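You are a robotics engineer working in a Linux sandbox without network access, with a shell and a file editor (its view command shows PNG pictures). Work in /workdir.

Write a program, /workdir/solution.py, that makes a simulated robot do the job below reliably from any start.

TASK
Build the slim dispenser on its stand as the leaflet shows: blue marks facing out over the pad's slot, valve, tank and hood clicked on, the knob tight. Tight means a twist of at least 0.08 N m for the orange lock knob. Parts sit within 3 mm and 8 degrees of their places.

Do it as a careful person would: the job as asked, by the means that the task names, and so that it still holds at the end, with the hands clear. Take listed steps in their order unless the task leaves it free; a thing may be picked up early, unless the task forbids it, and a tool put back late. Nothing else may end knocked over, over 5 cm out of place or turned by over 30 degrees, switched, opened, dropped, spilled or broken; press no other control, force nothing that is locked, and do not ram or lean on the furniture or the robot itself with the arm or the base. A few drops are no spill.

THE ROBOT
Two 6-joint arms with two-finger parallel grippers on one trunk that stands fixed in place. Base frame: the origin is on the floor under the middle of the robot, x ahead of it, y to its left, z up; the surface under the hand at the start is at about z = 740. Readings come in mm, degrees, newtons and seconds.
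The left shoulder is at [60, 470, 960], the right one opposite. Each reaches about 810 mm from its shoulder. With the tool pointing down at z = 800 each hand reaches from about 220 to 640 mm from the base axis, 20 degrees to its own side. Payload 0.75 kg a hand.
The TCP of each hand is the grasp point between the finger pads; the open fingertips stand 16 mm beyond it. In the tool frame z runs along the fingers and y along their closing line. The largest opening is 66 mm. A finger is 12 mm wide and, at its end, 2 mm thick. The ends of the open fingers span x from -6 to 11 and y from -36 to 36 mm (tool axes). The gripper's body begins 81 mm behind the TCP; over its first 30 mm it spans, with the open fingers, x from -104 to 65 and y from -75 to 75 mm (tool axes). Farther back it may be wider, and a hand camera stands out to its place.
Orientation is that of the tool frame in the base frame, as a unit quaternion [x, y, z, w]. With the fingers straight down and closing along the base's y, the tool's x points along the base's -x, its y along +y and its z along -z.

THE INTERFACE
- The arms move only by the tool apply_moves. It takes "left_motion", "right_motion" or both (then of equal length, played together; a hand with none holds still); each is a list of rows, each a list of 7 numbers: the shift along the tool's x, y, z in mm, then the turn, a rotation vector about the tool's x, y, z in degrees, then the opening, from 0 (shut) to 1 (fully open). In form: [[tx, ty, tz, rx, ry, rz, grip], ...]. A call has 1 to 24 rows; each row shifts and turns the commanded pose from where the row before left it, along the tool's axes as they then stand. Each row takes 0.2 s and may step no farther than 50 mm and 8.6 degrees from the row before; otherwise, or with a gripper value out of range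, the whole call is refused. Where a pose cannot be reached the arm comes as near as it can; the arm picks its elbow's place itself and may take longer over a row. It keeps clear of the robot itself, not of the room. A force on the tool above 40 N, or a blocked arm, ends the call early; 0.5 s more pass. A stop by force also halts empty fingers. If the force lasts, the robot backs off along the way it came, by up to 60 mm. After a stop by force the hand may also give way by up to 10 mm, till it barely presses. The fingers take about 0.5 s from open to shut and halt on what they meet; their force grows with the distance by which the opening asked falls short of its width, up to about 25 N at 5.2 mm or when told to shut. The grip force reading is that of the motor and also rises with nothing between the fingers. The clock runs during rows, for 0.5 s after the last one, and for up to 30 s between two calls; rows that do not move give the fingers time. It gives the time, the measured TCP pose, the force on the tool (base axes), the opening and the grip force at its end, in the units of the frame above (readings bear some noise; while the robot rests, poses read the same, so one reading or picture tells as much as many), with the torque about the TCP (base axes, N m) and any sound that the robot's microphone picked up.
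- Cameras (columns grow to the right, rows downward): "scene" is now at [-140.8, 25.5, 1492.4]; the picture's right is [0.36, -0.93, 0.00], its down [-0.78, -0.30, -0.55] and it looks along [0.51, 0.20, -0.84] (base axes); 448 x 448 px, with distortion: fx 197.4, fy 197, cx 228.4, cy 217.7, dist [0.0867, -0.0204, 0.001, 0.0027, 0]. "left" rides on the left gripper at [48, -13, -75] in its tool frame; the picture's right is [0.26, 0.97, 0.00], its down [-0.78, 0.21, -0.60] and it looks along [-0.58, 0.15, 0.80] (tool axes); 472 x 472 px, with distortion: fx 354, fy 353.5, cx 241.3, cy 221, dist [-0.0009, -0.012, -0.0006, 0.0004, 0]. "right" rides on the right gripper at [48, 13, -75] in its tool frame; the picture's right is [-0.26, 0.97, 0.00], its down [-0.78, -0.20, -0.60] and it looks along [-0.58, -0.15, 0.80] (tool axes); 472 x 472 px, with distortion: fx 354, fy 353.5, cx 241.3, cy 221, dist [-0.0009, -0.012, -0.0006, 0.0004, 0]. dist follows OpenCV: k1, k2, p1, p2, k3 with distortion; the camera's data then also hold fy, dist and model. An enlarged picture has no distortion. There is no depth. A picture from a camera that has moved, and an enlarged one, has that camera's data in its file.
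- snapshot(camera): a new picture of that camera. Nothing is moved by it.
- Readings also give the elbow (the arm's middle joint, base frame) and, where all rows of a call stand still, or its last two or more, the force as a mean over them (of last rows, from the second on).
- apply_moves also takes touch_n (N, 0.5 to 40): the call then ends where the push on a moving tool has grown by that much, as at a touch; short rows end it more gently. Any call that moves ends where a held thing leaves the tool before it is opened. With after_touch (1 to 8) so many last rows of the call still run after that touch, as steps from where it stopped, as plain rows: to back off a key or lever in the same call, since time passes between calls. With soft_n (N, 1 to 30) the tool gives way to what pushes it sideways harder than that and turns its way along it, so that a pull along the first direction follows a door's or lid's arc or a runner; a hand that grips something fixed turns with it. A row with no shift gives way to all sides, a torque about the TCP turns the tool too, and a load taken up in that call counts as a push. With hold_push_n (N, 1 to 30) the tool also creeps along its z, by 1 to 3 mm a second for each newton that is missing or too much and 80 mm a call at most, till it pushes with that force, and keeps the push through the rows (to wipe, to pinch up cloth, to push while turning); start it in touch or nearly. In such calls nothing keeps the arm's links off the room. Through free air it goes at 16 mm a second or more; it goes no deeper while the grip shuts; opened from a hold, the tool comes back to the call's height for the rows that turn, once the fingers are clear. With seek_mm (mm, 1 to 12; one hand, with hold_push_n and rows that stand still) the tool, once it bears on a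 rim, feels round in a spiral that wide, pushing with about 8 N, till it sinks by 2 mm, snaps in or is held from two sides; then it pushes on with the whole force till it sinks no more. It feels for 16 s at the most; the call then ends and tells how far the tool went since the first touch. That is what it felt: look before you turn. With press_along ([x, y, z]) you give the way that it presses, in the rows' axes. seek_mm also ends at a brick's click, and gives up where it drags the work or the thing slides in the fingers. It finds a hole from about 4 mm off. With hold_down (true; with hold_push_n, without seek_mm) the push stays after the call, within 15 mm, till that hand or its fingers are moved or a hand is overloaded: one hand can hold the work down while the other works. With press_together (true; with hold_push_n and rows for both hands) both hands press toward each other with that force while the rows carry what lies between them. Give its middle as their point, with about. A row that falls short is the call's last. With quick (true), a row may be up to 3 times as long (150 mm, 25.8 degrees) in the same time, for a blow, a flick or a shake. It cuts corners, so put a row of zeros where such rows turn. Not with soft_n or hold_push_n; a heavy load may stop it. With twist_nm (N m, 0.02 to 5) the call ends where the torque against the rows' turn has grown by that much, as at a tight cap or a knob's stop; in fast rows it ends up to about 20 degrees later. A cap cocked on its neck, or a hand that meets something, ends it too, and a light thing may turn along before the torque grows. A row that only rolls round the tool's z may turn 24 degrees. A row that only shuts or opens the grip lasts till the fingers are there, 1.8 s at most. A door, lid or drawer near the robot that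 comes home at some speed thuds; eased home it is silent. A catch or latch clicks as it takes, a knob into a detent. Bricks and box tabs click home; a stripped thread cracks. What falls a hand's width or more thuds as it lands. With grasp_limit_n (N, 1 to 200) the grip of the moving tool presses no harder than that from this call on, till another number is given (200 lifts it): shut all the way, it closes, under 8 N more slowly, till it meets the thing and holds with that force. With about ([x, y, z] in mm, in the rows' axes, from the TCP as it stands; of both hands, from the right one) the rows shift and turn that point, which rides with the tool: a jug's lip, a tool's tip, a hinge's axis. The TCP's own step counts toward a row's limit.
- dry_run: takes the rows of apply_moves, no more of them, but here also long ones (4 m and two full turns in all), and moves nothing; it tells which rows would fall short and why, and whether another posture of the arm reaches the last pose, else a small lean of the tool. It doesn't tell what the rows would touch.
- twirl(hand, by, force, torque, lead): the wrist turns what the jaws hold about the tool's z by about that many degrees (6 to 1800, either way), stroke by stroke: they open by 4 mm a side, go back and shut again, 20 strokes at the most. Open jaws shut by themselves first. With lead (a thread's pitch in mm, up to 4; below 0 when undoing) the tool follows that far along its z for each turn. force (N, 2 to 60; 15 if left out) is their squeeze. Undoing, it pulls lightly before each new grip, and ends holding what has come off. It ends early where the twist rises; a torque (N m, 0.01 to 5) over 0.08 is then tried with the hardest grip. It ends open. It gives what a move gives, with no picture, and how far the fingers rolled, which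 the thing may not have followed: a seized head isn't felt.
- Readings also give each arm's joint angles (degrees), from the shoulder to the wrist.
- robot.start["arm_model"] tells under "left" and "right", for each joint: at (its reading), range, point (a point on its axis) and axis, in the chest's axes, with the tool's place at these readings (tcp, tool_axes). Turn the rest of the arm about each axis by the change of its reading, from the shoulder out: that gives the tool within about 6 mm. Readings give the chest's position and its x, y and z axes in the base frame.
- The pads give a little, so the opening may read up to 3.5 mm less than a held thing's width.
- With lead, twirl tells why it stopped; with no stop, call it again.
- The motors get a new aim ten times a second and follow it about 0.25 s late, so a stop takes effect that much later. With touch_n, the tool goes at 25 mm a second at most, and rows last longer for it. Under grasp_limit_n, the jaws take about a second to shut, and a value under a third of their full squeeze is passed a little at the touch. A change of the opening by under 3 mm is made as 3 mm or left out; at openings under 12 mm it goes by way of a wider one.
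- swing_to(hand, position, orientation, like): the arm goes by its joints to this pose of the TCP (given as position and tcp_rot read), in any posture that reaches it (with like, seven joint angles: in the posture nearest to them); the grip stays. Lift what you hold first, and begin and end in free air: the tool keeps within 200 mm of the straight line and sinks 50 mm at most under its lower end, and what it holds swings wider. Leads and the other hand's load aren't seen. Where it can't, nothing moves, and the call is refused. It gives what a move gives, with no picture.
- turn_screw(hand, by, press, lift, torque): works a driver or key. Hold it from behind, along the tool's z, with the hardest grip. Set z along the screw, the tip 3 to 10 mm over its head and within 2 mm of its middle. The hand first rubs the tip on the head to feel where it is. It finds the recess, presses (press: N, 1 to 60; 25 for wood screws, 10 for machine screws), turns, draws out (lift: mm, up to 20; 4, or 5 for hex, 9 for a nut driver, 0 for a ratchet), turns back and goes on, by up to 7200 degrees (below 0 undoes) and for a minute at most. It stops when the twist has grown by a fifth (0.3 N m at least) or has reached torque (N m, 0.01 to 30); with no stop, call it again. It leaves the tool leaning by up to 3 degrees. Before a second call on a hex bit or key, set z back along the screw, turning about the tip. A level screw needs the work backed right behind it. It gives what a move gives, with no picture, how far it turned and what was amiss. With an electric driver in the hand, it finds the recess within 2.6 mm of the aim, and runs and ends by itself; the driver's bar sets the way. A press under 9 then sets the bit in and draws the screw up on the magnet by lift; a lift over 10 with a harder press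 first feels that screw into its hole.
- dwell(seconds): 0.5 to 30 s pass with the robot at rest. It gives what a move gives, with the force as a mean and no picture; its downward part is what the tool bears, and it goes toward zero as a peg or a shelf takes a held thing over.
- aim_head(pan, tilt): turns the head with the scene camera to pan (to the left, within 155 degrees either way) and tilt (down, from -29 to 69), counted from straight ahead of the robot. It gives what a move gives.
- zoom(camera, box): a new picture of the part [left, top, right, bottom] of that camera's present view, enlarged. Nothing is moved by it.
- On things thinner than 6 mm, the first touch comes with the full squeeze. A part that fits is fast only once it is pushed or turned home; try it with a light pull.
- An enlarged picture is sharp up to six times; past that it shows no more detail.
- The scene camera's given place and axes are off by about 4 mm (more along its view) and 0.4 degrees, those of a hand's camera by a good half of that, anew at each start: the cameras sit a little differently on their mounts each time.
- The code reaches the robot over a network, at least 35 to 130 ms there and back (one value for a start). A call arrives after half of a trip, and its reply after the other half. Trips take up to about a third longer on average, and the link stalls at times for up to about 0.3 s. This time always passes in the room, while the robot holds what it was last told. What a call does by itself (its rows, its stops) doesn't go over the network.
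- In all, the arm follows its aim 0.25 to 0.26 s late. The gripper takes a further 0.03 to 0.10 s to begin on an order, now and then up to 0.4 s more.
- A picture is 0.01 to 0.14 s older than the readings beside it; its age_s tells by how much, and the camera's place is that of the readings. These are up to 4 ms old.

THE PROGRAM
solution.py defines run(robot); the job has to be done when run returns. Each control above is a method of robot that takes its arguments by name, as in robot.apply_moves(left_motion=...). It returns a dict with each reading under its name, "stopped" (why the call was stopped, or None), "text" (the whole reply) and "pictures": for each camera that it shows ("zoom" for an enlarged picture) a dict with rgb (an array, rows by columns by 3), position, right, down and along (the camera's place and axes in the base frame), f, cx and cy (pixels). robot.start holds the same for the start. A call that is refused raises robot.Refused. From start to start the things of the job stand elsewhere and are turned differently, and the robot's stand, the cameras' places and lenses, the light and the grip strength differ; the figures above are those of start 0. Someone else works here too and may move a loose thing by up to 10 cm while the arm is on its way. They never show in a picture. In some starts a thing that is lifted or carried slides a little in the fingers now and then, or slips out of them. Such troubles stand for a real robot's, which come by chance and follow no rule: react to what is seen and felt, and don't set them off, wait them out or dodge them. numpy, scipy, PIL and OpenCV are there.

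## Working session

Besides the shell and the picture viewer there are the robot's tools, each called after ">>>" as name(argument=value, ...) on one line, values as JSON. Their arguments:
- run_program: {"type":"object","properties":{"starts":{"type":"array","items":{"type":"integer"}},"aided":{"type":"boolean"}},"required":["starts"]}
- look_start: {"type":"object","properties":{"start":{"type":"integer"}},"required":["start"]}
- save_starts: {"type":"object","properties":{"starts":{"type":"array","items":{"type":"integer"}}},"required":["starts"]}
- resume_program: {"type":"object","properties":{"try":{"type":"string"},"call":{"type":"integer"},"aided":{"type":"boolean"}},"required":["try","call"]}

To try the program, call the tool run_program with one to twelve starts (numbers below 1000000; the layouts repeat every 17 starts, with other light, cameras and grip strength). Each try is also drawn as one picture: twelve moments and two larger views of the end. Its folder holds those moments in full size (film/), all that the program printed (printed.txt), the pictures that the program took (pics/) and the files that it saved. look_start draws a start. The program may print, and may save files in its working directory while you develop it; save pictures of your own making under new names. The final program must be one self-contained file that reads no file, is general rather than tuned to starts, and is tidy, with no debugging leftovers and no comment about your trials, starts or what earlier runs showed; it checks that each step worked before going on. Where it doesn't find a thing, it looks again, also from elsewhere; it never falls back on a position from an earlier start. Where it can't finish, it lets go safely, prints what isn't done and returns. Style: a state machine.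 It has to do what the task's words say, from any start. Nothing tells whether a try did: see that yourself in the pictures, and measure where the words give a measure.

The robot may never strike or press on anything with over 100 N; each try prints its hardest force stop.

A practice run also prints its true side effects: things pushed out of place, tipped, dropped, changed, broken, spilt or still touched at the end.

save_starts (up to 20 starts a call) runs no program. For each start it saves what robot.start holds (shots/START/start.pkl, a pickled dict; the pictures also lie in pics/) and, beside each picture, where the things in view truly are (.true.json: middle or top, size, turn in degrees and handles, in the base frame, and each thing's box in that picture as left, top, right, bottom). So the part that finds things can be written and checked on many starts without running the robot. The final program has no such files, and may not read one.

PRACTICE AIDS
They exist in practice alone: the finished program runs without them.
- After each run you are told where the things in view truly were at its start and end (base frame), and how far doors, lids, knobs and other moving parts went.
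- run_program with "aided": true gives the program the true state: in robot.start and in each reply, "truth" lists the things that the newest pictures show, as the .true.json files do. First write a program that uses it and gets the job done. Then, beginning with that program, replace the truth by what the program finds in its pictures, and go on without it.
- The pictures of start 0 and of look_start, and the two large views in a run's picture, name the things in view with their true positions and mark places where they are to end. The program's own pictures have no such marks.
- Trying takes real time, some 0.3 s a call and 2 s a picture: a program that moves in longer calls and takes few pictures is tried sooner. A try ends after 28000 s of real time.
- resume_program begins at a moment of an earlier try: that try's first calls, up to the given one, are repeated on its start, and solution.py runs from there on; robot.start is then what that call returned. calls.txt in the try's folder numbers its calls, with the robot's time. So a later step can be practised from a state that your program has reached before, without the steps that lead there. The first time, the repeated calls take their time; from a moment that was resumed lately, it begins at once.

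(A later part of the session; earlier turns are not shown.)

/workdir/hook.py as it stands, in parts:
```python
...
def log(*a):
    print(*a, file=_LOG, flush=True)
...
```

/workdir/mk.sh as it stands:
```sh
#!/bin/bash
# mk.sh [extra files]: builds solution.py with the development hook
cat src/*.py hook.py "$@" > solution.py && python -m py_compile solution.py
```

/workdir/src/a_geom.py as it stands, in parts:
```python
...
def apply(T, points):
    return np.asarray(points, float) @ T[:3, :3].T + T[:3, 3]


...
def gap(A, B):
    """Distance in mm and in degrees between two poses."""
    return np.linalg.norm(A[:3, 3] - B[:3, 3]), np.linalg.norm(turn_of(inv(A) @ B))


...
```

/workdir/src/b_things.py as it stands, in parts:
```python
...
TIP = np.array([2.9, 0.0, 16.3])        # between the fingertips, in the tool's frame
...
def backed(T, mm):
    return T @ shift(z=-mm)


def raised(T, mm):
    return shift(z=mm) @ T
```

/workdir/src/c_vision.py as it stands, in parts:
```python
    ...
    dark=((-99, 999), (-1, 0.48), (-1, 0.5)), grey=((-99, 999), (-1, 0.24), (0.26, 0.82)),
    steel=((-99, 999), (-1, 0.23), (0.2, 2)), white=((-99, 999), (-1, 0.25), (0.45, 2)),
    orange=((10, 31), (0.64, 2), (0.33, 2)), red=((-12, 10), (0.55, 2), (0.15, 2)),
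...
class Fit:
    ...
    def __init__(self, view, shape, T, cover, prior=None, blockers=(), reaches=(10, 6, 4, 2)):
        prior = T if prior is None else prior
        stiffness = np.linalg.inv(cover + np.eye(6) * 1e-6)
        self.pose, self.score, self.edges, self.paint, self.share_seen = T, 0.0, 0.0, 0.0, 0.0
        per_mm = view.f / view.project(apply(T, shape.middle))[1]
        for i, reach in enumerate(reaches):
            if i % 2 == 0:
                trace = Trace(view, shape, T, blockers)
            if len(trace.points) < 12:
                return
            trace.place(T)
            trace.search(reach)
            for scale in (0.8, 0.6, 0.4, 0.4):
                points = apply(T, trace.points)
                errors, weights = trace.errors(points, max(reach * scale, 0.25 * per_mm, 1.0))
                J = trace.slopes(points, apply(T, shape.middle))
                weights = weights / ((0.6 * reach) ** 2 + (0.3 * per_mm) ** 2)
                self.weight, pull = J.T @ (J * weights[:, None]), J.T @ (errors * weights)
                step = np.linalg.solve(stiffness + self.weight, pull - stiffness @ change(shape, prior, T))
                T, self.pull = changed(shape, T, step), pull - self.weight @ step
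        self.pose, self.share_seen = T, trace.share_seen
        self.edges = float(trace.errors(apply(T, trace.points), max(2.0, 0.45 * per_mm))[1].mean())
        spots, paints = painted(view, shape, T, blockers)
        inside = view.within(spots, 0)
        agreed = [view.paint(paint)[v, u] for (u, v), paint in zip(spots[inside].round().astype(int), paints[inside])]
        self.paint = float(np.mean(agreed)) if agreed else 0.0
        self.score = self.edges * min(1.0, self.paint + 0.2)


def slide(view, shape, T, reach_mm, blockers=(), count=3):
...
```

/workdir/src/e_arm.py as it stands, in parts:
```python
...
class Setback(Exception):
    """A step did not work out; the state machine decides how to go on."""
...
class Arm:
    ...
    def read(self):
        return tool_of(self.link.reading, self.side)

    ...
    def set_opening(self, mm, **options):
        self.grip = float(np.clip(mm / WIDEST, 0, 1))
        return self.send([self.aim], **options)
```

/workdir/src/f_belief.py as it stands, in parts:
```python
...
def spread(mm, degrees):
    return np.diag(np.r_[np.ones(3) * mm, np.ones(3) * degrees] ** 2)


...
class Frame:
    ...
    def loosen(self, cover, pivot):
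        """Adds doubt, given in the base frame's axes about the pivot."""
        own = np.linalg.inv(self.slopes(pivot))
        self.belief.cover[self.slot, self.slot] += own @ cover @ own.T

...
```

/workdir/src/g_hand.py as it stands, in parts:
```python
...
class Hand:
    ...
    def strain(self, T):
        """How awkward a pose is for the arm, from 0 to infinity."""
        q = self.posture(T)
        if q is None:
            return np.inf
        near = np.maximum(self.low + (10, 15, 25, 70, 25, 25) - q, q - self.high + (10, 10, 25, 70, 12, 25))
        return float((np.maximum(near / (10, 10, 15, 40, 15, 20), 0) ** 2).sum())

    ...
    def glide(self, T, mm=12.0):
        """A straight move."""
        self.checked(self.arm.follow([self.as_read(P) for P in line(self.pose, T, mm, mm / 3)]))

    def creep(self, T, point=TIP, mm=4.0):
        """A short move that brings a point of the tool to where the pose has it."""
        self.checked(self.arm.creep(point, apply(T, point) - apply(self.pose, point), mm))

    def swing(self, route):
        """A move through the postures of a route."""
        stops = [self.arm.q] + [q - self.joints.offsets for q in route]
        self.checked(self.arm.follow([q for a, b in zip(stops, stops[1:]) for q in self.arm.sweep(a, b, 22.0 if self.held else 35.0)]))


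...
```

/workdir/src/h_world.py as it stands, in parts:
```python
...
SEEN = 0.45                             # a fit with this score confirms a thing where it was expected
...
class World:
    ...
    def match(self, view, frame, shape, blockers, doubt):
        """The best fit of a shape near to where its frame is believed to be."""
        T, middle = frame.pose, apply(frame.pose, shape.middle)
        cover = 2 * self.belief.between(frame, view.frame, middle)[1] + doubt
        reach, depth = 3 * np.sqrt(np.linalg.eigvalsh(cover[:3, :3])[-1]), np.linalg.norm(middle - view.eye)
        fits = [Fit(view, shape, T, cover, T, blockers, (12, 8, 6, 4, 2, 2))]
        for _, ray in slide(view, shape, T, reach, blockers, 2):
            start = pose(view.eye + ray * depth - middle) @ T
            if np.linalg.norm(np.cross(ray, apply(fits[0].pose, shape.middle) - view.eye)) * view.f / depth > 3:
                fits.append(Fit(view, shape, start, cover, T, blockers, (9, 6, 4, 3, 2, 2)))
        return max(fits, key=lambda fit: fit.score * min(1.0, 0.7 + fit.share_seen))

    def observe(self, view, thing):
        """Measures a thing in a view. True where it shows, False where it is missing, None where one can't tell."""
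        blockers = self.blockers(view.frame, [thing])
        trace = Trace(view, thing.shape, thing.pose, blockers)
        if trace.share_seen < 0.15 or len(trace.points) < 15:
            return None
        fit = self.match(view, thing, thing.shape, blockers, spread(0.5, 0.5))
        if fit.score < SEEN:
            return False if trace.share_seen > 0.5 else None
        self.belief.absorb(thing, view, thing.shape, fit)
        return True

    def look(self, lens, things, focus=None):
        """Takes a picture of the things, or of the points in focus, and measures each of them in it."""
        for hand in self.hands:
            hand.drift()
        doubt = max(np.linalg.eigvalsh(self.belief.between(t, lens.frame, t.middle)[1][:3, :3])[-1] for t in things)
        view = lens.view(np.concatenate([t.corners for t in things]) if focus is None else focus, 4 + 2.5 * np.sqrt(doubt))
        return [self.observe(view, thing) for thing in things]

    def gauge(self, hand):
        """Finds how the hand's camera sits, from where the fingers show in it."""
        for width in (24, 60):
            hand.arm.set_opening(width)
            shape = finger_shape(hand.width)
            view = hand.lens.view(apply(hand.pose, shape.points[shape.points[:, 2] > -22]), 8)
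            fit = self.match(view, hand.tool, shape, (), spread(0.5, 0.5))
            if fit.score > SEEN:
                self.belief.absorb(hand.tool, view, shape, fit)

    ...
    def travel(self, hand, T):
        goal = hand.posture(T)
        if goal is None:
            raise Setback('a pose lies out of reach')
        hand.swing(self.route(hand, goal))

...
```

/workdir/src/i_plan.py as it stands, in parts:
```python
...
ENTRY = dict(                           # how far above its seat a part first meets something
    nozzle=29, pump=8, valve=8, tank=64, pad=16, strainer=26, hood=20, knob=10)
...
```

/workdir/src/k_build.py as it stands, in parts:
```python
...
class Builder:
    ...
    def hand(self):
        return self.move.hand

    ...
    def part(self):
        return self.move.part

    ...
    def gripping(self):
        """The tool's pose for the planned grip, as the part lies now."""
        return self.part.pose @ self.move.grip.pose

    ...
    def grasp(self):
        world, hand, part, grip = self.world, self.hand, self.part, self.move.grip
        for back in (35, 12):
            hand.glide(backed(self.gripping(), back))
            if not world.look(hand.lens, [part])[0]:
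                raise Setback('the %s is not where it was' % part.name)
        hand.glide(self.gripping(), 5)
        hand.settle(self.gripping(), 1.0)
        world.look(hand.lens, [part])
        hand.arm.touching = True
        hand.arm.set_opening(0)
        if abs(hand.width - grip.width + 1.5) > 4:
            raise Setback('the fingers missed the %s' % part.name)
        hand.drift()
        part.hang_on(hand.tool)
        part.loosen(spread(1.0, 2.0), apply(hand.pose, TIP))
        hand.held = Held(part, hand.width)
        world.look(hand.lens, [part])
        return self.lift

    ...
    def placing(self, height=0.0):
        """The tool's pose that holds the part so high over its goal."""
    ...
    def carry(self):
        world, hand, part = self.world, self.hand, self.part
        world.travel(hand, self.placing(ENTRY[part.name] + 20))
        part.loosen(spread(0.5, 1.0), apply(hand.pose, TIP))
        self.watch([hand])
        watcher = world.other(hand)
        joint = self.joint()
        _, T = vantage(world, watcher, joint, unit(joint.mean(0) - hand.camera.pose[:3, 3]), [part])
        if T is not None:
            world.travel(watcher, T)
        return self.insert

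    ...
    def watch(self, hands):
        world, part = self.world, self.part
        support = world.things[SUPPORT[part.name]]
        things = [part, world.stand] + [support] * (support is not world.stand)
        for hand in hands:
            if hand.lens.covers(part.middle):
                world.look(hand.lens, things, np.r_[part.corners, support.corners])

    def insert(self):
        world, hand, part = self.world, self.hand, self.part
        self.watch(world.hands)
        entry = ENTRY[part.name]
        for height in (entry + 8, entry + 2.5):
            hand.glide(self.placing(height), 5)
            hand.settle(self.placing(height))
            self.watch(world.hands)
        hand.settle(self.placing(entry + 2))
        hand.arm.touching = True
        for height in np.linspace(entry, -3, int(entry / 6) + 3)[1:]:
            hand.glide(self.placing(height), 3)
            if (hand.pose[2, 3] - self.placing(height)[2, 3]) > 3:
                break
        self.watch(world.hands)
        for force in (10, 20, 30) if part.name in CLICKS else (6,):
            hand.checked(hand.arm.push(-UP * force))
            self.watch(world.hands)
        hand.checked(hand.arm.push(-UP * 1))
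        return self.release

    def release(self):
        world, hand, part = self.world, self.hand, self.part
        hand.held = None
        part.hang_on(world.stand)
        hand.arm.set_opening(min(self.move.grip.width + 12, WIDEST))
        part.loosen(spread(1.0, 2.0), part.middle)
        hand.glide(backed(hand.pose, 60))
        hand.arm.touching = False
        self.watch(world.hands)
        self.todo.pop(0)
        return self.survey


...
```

View /tmp/a.png

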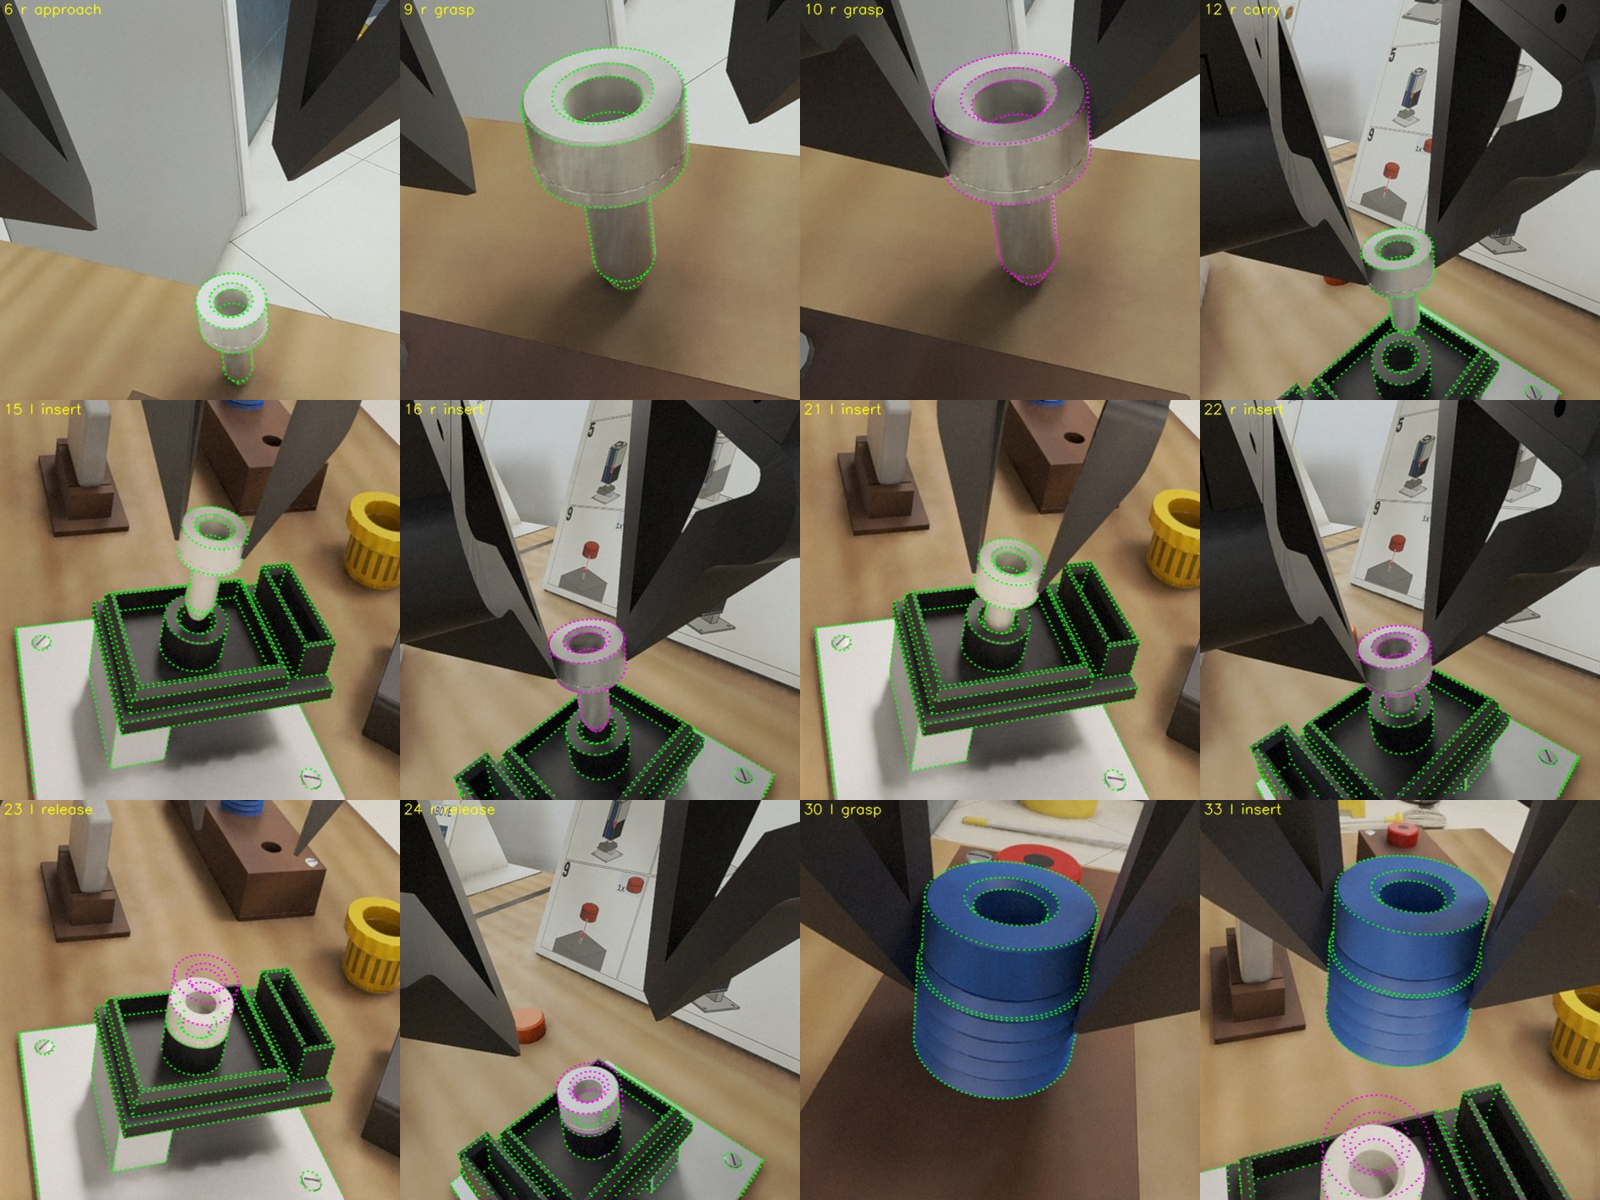

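```bash
cd /workdir && python - <<'E'
s=open('src/c_vision.py').read()
s=s.replace("white=((-99, 999), (-1, 0.25), (0.45, 2)),","white=((-99, 999), (-1, 0.25), (0.45, 2)),")
s=s.replace("        self.score = self.edges * min(1.0, self.paint + 0.2)\n","        self.score = self.edges * min(1.0, self.paint + 0.2)\n        self.likeness = self.edges * min(1.0, self.paint + 0.55)\n")
s=s.replace("self.pose, self.score, self.edges, self.paint, self.share_seen = T, 0.0, 0.0, 0.0, 0.0","self.pose, self.score, self.likeness, self.share_seen = T, 0.0, 0.0, 0.0\n        self.edges = self.paint = 0.0")
open('src/c_vision.py','w').write(s)
s=open('src/h_world.py').read()
s=s.replace("key=lambda fit: fit.score * min(1.0, 0.7 + fit.share_seen))","key=lambda fit: fit.likeness * min(1.0, 0.7 + fit.share_seen))")
s=s.replace("if fit.score < SEEN:","if fit.likeness < SEEN:").replace("if fit.score > SEEN:","if fit.likeness > SEEN:")
open('src/h_world.py','w').write(s)
s=open('hook.py').read()
s=s.replace("fit.score","fit.likeness")
open('hook.py','w').write(s)
s=open('src/g_hand.py').read()
s=s.replace("self.low + (10, 15, 25, 70, 25, 25) - q","self.low + (10, 15, 50, 70, 25, 25) - q").replace("near / (10, 10, 15, 40, 15, 20)","near / (10, 10, 20, 40, 15, 20)")
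s=s.replace('''    def swing(self, route):''','''    def miss(self, T, point=TIP):
        """From where a pose has a point of the tool to where it is."""
        return apply(self.pose, point) - apply(T, point)

    def swing(self, route):''')
s=s.replace("self.arm.creep(point, apply(T, point) - apply(self.pose, point), mm)","self.arm.creep(point, -self.miss(T, point), mm)")
open('src/g_hand.py','w').write(s)
s=open('src/k_build.py').read()
a=s.index("        for back in (35, 12):"); b=s.index("        hand.arm.touching = True\n        hand.arm.set_opening(0)")
s=s[:a]+'''        for back in (35, 14, 3):
            T = backed(self.gripping(), back)
            hand.glide(T) if gap(hand.pose, T)[1] > 1.5 or back > 20 else hand.creep(T)
            if not world.look(hand.lens, [part])[0]:
                raise Setback('the %s is not where it was' % part.name)
        for _ in range(3):
            hand.creep(self.gripping())
            if np.linalg.norm(hand.miss(self.gripping())) < 1.2:
                break
'''+s[b:]
s=s.replace("world.travel(hand, self.placing(ENTRY[part.name] + 20))","world.travel(hand, self.placing(ENTRY[part.name] + 35))")
a=s.index("        entry = ENTRY[part.name]\n        for height in (entry + 8"); b=s.index("        for force in (10, 20, 30)")
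s=s[:a]+'''        entry, foot = ENTRY[part.name], part.local[:3, 3]
        hand.glide(self.placing(entry + 17), 6)
        for height in (entry + 9, entry + 4):
            self.watch(world.hands)
            hand.creep(self.placing(height), foot)
        self.watch(world.hands)
        for _ in range(4):
            miss = hand.miss(self.placing(entry), foot)
            if np.hypot(miss[0], miss[1]) < 0.7:
                break
            hand.creep(self.placing(entry + max(miss[2] - 1, 2)), foot)
        hand.arm.touching, owed = True, 0.0
        while owed < 5 and (height := hand.miss(self.placing(), foot)[2]) > -1.5:
            step = min(6.0, height + 3)
            if height > entry - 2:
                hand.creep(self.placing(height - step), foot)
            else:
                hand.creep(raised(hand.pose, -step), foot)
            owed = max(owed + step - (height - hand.miss(self.placing(), foot)[2]), 0)
        self.watch(world.hands)
'''+s[b:]
s=s.replace("        part.loosen(spread(1.0, 2.0), part.middle)\n        hand.glide(backed(hand.pose, 60))","        part.loosen(spread(1.5, 2.0), part.middle)\n        hand.glide(backed(hand.pose, 60))")
open('src/k_build.py','w').write(s)
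E
cat > lg.sh <<'E'
#!/bin/bash
# lg.sh [run] from to : part of the newest log between two patterns
r=$(ls -d runs/${R}* | tail -1)
awk "/$1/{f=1} f{print} f&&/${2:-ZZZ}/&&n++>=${3:-0}{exit}" $r/log.txt | grep -v "${X:-ZZZZ}" | sed 's/  */ /g; s/\[ /[/g' | cut -c1-${W:-170}
E
chmod +x lg.sh; ./mk.sh x1.py
```

```text
(no output)
```

>>> run_program(starts=[4], aided=true)

```text
start 4: the program ran to its end; ended at 195 s after 182 calls; force stops 0; side effects: none; picture: runs/017_start4/film.png
truly, at the start (base frame, mm): white nozzle middle [330.0, -211.0, 760.0], turned 49.0 degrees; blue pump middle [325.0, -100.0, 784.0], turned -90.0 degrees; grey push pad middle [435.0, -55.0, 775.0], turned -90.0 degrees; yellow strainer middle [293.0, 27.0, 758.0], turned -18.0 degrees; red valve middle [325.0, -150.0, 776.0], turned -90.0 degrees; dispenser tank body middle [340.0, 264.0, 768.0], turned 67.0 degrees; tank hood middle [306.0, 119.0, 757.0], turned 44.0 degrees; orange lock knob middle [465.0, 206.0, 747.0], turned -160.0 degrees; dispenser leaflet middle [639.0, 90.0, 873.0], turned -90.0 degrees
truly, at the end (base frame, mm): blue pump middle [420.0, 90.0, 812.0], turned -153.0 degrees; grey push pad middle [435.0, -55.0, 775.0], turned -90.0 degrees; yellow strainer middle [293.0, 27.0, 758.0], turned -18.0 degrees; red valve middle [420.0, 90.0, 832.0], turned -152.0 degrees; dispenser tank body middle [340.0, 264.0, 768.0], turned 67.0 degrees; tank hood middle [306.0, 119.0, 757.0], turned 44.0 degrees; orange lock knob middle [465.0, 206.0, 747.0], turned -160.0 degrees; blue cartridge middle [400.0, 570.0, 772.0], turned -90.0 degrees; chrome push cap middle [440.0, 740.0, 861.0], turned -90.0 degrees
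```

```bash
cd /workdir && X='True stand' ./lg.sh INSERT SURVEY; X='True stand\|True pump' ./lg.sh 'APPROACH valve' SURVEY
```

```text
INSERT cpu9
 13 True nozzle s=0.70 p=0.80 v=0.92 d=[-0.6 9.9 -2.5 1.2 -2.1 -2.2] seat[-1.4 0.2 58.1] [-0.6 1.1 104.9] inhand[-0.3 0. -0.2] [-0.4 1.6 -0.2]
 14 True nozzle s=0.67 p=0.39 v=0.93 d=[0.1 0. -0.1 -0.4 0.2 0.4] seat[-0.3 0. 57.8] [-0.3 0. 101.4] inhand[-0.5 -0.2 0.1] [1.8 1.1 2.7]
 t44 r3 at[420.5 81.7 855.9] lag[0.7 -2.6 -2.6 0.2 0.3 -0. ] F[-0.7 -0.7 0.3] w22.6 
 15 True nozzle s=0.64 p=0.88 v=0.90 d=[0.6 -1. 0.2 1. -1.1 0.3] seat[1.4 -0.1 45.2] [-0.2 -0.4 105.2] inhand[-0.5 -0.2 0.1] [2. 0.8 2.7]
 16 True nozzle s=0.67 p=0.38 v=0.92 d=[-0.2 -0. 0.1 -0.2 0.2 0. ] seat[1.6 1.9 43.3] [-0.6 0.6 107. ] inhand[-0.7 -0.2 0.7] [0.7 1.2 1. ]
 t46 r2 at[419.9 80. 851.2] lag[0.2 -2.5 -2.8 0.1 0.1 0.1] F[-0.2 0.4 1. ] w22.6 
 17 True nozzle s=0.62 p=0.90 v=0.93 d=[0.1 0. 0.5 0.1 -0.7 -0. ] seat[0.6 -0.2 38.5] [-0.5 0.5 107. ] inhand[-0.9 -0.2 1. ] [0.7 1.2 0.9]
 18 True nozzle s=0.67 p=0.33 v=0.92 d=[-0.2 -0.2 0.2 -0. 0.2 -0.1] seat[0.8 0.1 38.1] [-0.6 0.7 107.2] inhand[-0.9 -0.2 1.1] [0.6 1.3 0.7]
 t48 r2 at[419.2 79.5 847.4] lag[0.6 -2.5 -4.6 0.1 0.1 0.1] F[0. -0.4 1. ] w22.6 
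 19 True nozzle s=0.61 p=0.91 v=0.92 d=[0.5 0.2 0.1 -0. -0.3 -0. ] seat[0.1 -0.3 34.4] [-0.7 0.6 107.3] inhand[-1.1 -0.2 1.4] [0.6 1.2 0.6]
 20 True nozzle s=0.65 p=0.32 v=0.92 d=[-0.1 -0.1 0.2 -0. 0. -0.2] seat[0.1 -0.2 34.3] [-0.7 0.7 107.3] inhand[-1.1 -0.2 1.5] [0.6 1.3 0.6]
 t49 r2 at[419.8 79.4 840.5] lag[0.1 -2.2 -3.7 0. 0.2 0.1] F[0.2 0.5 1.5] w22.6 
 t50 r2 at[419.5 79.5 834.1] lag[0.2 -2.4 -3.3 0.1 0.2 -0.1] F[-0.7 -0.5 2. ] w22.6 
 t51 r2 at[419.7 79. 827.1] lag[0.3 -1.4 -1.6 0.2 0.1 -0.2] F[-0.7 -1.3 1. ] w22.6 
 t52 r2 at[420.1 79.2 823.2] lag[0.2 -1.2 -3.1 0.1 0.2 -0.2] F[-1. -0.3 1.2] w22.6 
 t53 r2 at[419.6 78.4 814.6] lag[0.9 -0. 0.1 0.6 -0. -0.1] F[-0.7 -1. 1. ] w22.6 
 t54 r2 at[420.3 79.3 813.6] lag[0.4 -0.8 -3.1 0.3 0.1 -0.1] F[-6.7 -7. 6. ] w22.6 
 t55 r1 at[420.5 79.5 813.5] lag[0.2 -0.8 -6.3 0.4 0.1 0. ] F[-5.7 -8.3 8.7] w22.6 
 21 True nozzle s=0.73 p=0.88 v=0.75 d=[0.3 0.4 0.2 -0.1 -0. -0. ] seat[0.7 0.1 0.4] [-0.8 1. 107.7] inhand[-1.2 -0.2 1.6] [0.6 1.3 0.6]
 22 True nozzle s=0.75 p=0.42 v=0.67 d=[0.1 -0. 0.1 0.1 -0. -0.1] seat[0.4 0. 0.5] [-0.8 1. 107.7] inhand[-1.1 -0.2 1.6] [0.6 1.3 0.6]
 t57 r4 at[420.4 79.4 813.3] lag[-6.1 -8.3 -21. -2. 1.7 -0.1] F[-1.2 0.5 9.6] w22.6 
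 23 True nozzle s=0.69 p=0.90 v=0.76 d=[0. 0.1 0.2 0.2 -0.1 -0. ] seat[0.2 -0.3 0.7] [-0.8 1.4 107.8] inhand[-1.2 -0.2 1.8] [0.6 1.3 0.5]
 24 True nozzle s=0.73 p=0.40 v=0.67 d=[0. 0. 0.2 0.3 -0.2 -0. ] seat[0.2 -0.2 0.7] [-0.8 1.4 107.8] inhand[-1.2 -0.2 1.7] [0.6 1.3 0.5]
 t59 r4 at[419.9 79.1 813.6] lag[-1.3 -1.6 -2.9 -0. 0.2 0.1] F[-1.7 -1.9 3.3] w22.6 
RELEASE cpu12
 t60 r1 at[420.8 78. 811.8] lag[-2.2 -0.5 -1.1 0.3 0.5 -0.1] F[-0.1 -0.3 1.2] w35.5 
 t62 r6 at[401.7 51.5 861.5] lag[-5.5 2.9 13.1 1.3 -0.4 0.4] F[2.6 3.8 -1.5] w35.5 
 25 True nozzle s=0.72 p=0.95 v=0.82 d=[0.1 1.9 1. 1.3 -0.5 -0. ] seat[-0.2 0.6 1.3] [-0.3 0.5 107.6]
 26 True nozzle s=0.80 p=0.81 v=0.80 d=[-0.2 -1.3 0.6 0.6 -0.3 -0.1] seat[0. 0.4 1. ] [-0.3 0.1 107.7]
SURVEY cpu12
APPROACH valve right (35, 0) 0.5 seat cpu23
 t135 r1 at[295.2 -454.5 1054.1] lag[-1.2 -2.3 0.3 -0.5 0.1 -0.3] F[2.4 -0.5 0.9] w40.6 
 t140 r23 at[354.2 -198.1 869.9] lag[-4.8 0.5 -4.4 -0.4 0.5 0.5] F[0.7 -0.7 1. ] w40.6 
 50 True valve s=0.93 p=0.68 v=0.94 d=[-0. 2. -0.1 1.1 0.3 0.1] at[321.3 -154.8 775.9]
 50 True rack s=0.85 p=0.97 v=0.34 d=[0.1 -0.2 -0.4 -0.2 -0.1 0. ] 
GRASP cpu24
 t142 r4 at[343.7 -174.2 830.7] lag[-4.4 0.1 -5.3 -0.1 0.5 -0.1] F[-0.5 0.2 1.6] w40.6 
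 51 True valve s=0.93 p=0.61 v=0.90 d=[-0.1 0.4 -0.4 0.3 0.2 -0.2] at[321.2 -154.7 776.1]
 t144 r6 at[342.1 -160.6 813.6] lag[-1.1 1.1 -3.2 -0.2 -0.1 0.4] F[-0.7 -1.1 1.4] w40.6 
 52 True valve s=0.93 p=0.45 v=0.89 d=[-0.2 0.5 -0.1 0.3 0.1 -0.1] at[321.1 -154.7 776.1]
 t146 r3 at[338.2 -157.9 801.6] lag[-5.4 -0.9 -5.2 -0.5 0.5 0.4] F[1.2 -0.1 1.7] w40.6 
 53 True valve s=0.84 p=0.36 v=0.86 d=[0.2 -0.1 -0.3 0. 0. -0. ] at[321.1 -154.7 776.1]
 t147 r1 at[339.5 -154.7 801. ] lag[-1.7 0.8 -3.4 -0.3 0.4 0.2] F[-0.9 -1.5 0.8] w40.6 
 t148 r1 at[339. -154.7 800.5] lag[1. -2.5 -4.2 -0.3 0.2 -0.1] F[-2.4 -0.2 0.4] w40.6 
 t148 r1 at[339.1 -154.7 800.5] lag[0.9 -2.5 -4.2 -0.3 0.2 -0.1] F[-2.1 -0.8 1. ] w20.3 
 54 True valve s=0.86 p=0.38 v=0.79 d=[0.4 0.2 0.3 -0.1 0.6 0.7] at[321.5 -154.5 776.4] inhand[0.8 -0.1 0. ] [-0. 0. 0.7]
LIFT cpu24
 t150 r5 at[337.4 -151.4 833.8] lag[1.2 1.1 6.3 0.5 -0.6 -0.1] F[0.1 -0.8 -1.8] w20.3 
 55 True valve s=0.79 p=0.58 v=0.93 d=[0. -0.1 0. -0. 0.1 0.5] at[320.9 -152.2 808.6] inhand[0.8 -0.1 -0. ] [-0.3 0. 0.4]
CARRY cpu24
 t154 r15 at[419.7 83.4 887.3] lag[-1.1 2.5 2.5 0.8 -0.2 -0.1] F[-3.2 -3.5 -0.5] w20.3 
 56 True valve s=0.75 p=0.57 v=0.93 d=[-0.2 -0.2 -0.2 -0. 0.1 0.5] seat[-0.2 0.9 36.5] [-0.6 -0.1 -59.4] inhand[1.1 -0.1 0. ] [-0.4 0.1 0.2]
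 56 None stand 
 t160 l24 at[377.3 212.3 895.4] lag[-3.3 0.9 -6.3 0.8 0.5 -0.1] F[1.2 -0.1 0.6] w40.3 
INSERT cpu25
 57 True valve s=0.57 p=0.91 v=0.72 d=[0.6 -1.1 7.6 -1.7 -0.7 -0.3] seat[1.3 1.9 36.7] [0.5 -1. -59.5] inhand[1.1 -0.1 -0. ] [-0.2 0.1 0.2]
 58 True valve s=0.77 p=0.57 v=0.93 d=[-0. -0. 0. 0.1 0.1 0.2] seat[1.3 2.1 36.5] [0.4 -1.3 -59.4] inhand[1.1 -0.1 -0. ] [-0.3 0.1 0.1]
 58 None stand 
 t162 r2 at[422.8 82. 877.7] lag[-0. -2.8 -3.4 0.6 0.7 -0.4] F[-0.4 0.1 1.2] w20.3 
 59 True valve s=0.63 p=0.92 v=0.73 d=[0.4 0.1 -0.2 -0.5 0.5 -0.3] seat[3.1 -0.3 26.4] [-0.6 -0.4 -60.5] inhand[1. -0.1 0.1] [-0.2 0.3 0.2]
 60 True valve s=0.76 p=0.56 v=0.93 d=[-0.1 -0.1 0. 0.1 -0.1 0.1] seat[3.1 -0.3 26.4] [-0.6 -0.4 -60.5] inhand[1. -0.1 0.1] [-0.2 0.2 0.1]
 60 None stand 
 t164 r3 at[423.5 81.3 869.9] lag[-6.3 0.5 -3.8 0.4 0.6 0.2] F[1.5 0.2 0.7] w20.3 
 61 True valve s=0.64 p=0.81 v=0.72 d=[0.2 -0.1 -0.2 -0.3 0.4 -0.4] seat[3.5 -0.6 18.5] [-0.5 -0.1 -61.2] inhand[1. -0.1 0. ] [-0.1 0.3 0.3]
 62 True valve s=0.76 p=0.57 v=0.93 d=[-0.1 -0. 0. 0.1 -0.1 -0. ] seat[3.5 -0.6 18.6] [-0.5 -0.1 -61.2] inhand[1. -0.1 0. ] [-0.2 0.2 0.3]
 62 None stand 
 t166 r2 at[421.2 80.8 863.8] lag[-6.4 1.7 -2.9 0.5 0.5 0.4] F[1. 0.8 1.1] w20.3 
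 63 True valve s=0.65 p=0.89 v=0.73 d=[0.1 -0.3 0.4 -0.4 0.5 -0.4] seat[0.8 -1.3 12.5] [-0.8 -0. -61.3] inhand[1. -0.1 -0. ] [-0.1 0.3 0.4]
 64 True valve s=0.76 p=0.57 v=0.93 d=[0.1 0.1 -0.1 0.2 -0.2 0.1] seat[0.9 -1.2 12.5] [-0.8 -0.1 -61.2] inhand[1. -0.1 0. ] [-0.1 0.3 0.3]
 64 None stand 
 t167 r1 at[421. 82.7 863.6] lag[-4.3 4. 1.7 0.9 0.3 0.3] F[-2.6 -4.5 1.2] w20.3 
 t168 r2 at[421.2 83.4 857.9] lag[-4.1 3.8 2. 1.1 0.1 0.2] F[-2.7 -4.7 -0.2] w20.3 
 t169 r2 at[421.6 85. 854.2] lag[-4.1 2.8 0.2 1. 0.3 0.2] F[-1.1 -4.2 1.2] w20.3 
 t170 r2 at[423.2 87.2 854.6] lag[-5.5 1. -4.7 0.4 0.6 0.1] F[-2. -3.4 4. ] w20.3 
 65 True valve s=0.84 p=0.85 v=0.54 d=[0.5 -0.2 -0. -0.5 0.6 0.4] seat[2.9 5.4 3.3] [-0.8 -0.1 -60.9] inhand[1. -0.1 -0. ] [-0.2 0.3 0.3]
 65 None stand 
 65 False pump s=0.37 p=0.93 v=0.69 d=[1.5 1.2 -1.5 -0.2 0.1 0. ] seat[1.1 -0.4 1.1] [-0.6 -0.4 -59.1]
 66 True valve s=0.82 p=0.52 v=0.88 d=[-0. 0. -0.1 0.1 -0.1 0.1] seat[2.9 5.4 3.3] [-0.8 -0.1 -60.8] inhand[1. -0.1 -0. ] [-0.2 0.3 0.2]
 66 None stand 
 t173 r4 at[422.9 86.6 852.9] lag[-8.2 -11.2 -33.2 -2.8 2.5 -0.2] F[-2.9 -3.6 16.3] w20.3 
 67 True valve s=0.81 p=0.91 v=0.54 d=[0.4 0.1 0.5 -1.2 0.4 0.3] seat[3. 2.1 0.7] [-1.4 0.1 -61. ] inhand[1. -0.1 0. ] [-0.1 0.5 0.1]
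 67 None stand 
 68 True valve s=0.87 p=0.52 v=0.81 d=[0.2 -0. 0.3 -0.5 0.2 0.2] seat[2.4 1.6 1.6] [-1.5 0.1 -60.7] inhand[1. -0.1 -0.3] [-0.3 0.5 -0.1]
 68 None stand 
 t175 r4 at[422.4 86.1 850.4] lag[-14.6 -21.4 -63.3 -5.8 4.5 -0.2] F[-3.5 -4.4 24.9] w20.2 heard: snap
 69 True valve s=0.85 p=0.96 v=0.46 d=[0. -0.4 2. -0.6 -0.1 0.1] seat[2. 0.1 -0.2] [-2.6 0.3 -61. ] inhand[1. -0.1 -0.3] [-0.3 0.6 -0.2]
 69 None stand 
 70 True valve s=0.85 p=0.52 v=0.79 d=[0.1 0.2 1.1 0.3 -0.5 0.2] seat[1.8 -0. 0.3] [-2.6 0.2 -61.1] inhand[1. -0.1 -0.5] [-0.3 0.5 -0.2]
 70 None stand 
 t177 r4 at[422.2 87.4 849.5] lag[-21.5 -33.1 -95.2 -8.8 6.6 -0.4] F[-6.1 -7.1 37.4] w20.4 
 71 True valve s=0.88 p=0.93 v=0.44 d=[-0.2 -0.6 1.6 0.3 -0.2 0.1] seat[1.5 0.2 0.2] [-4.2 0.4 -61.4] inhand[1. -0.1 -0.6] [-0.3 0.5 -0.3]
 71 None stand 
 72 True valve s=0.84 p=0.51 v=0.83 d=[0.1 0. 1.3 1.2 -1.4 0.2] seat[1.4 0.1 0.6] [-4.1 0.3 -61.2] inhand[1. -0.1 -0.8] [-0.4 0.3 -0.4]
 72 None stand 
 t179 r4 at[422. 87.1 850.8] lag[-2.1 -2. -5.8 -0.1 0.7 0. ] F[-1.9 -0.7 5.5] w20.5 
RELEASE cpu30
 t180 r1 at[422. 86.7 849.5] lag[-2.1 -1.6 -4.5 0. 0.7 0.1] F[-0.3 0.4 0.8] w34.6 
 t182 r6 at[401.9 62.8 893.9] lag[-5.4 1.8 13.8 1.3 -0.1 0.1] F[2. 3.9 -0.1] w34.6 
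 73 True valve s=0.89 p=0.97 v=0.82 d=[-2.4 -2.7 -0.2 2.9 -2.4 -0.4] seat[-1.1 -1.5 1.9] [-0.6 -0.2 -61.8]
 74 True valve s=0.91 p=0.60 v=0.97 d=[-0.1 -0.6 2.1 1.3 -1.2 -0.6] seat[0.3 -0.6 1.7] [0.3 -0.4 -62.1]
 74 None stand 
SURVEY cpu30
```

```bash
cd /workdir && ls && wc -l src/*.py
```

```text
__pycache__
dev.py
ex1.py
ex2.py
ex3.py
ex4.py
ex5.py
ex6.py
exlib.py
hook.py
lg.sh
lib0.py
m_finger.py
m_finger2.py
m_parts.py
m_stand.py
mk.sh
mont.py
pics
pk.py
plot.py
runs
shots
solution.py
src
start0
surv.py
t.py
t2.py
t3.py
t4.py
t5.py
t6.py
t7.py
vs.py
x1.py
x2.py
  213 src/a_geom.py
  159 src/b_things.py
  303 src/c_vision.py
   71 src/d_kin.py
  163 src/e_arm.py
  135 src/f_belief.py
  138 src/g_hand.py
  215 src/h_world.py
  130 src/i_plan.py
  179 src/k_build.py
 1706 total
```

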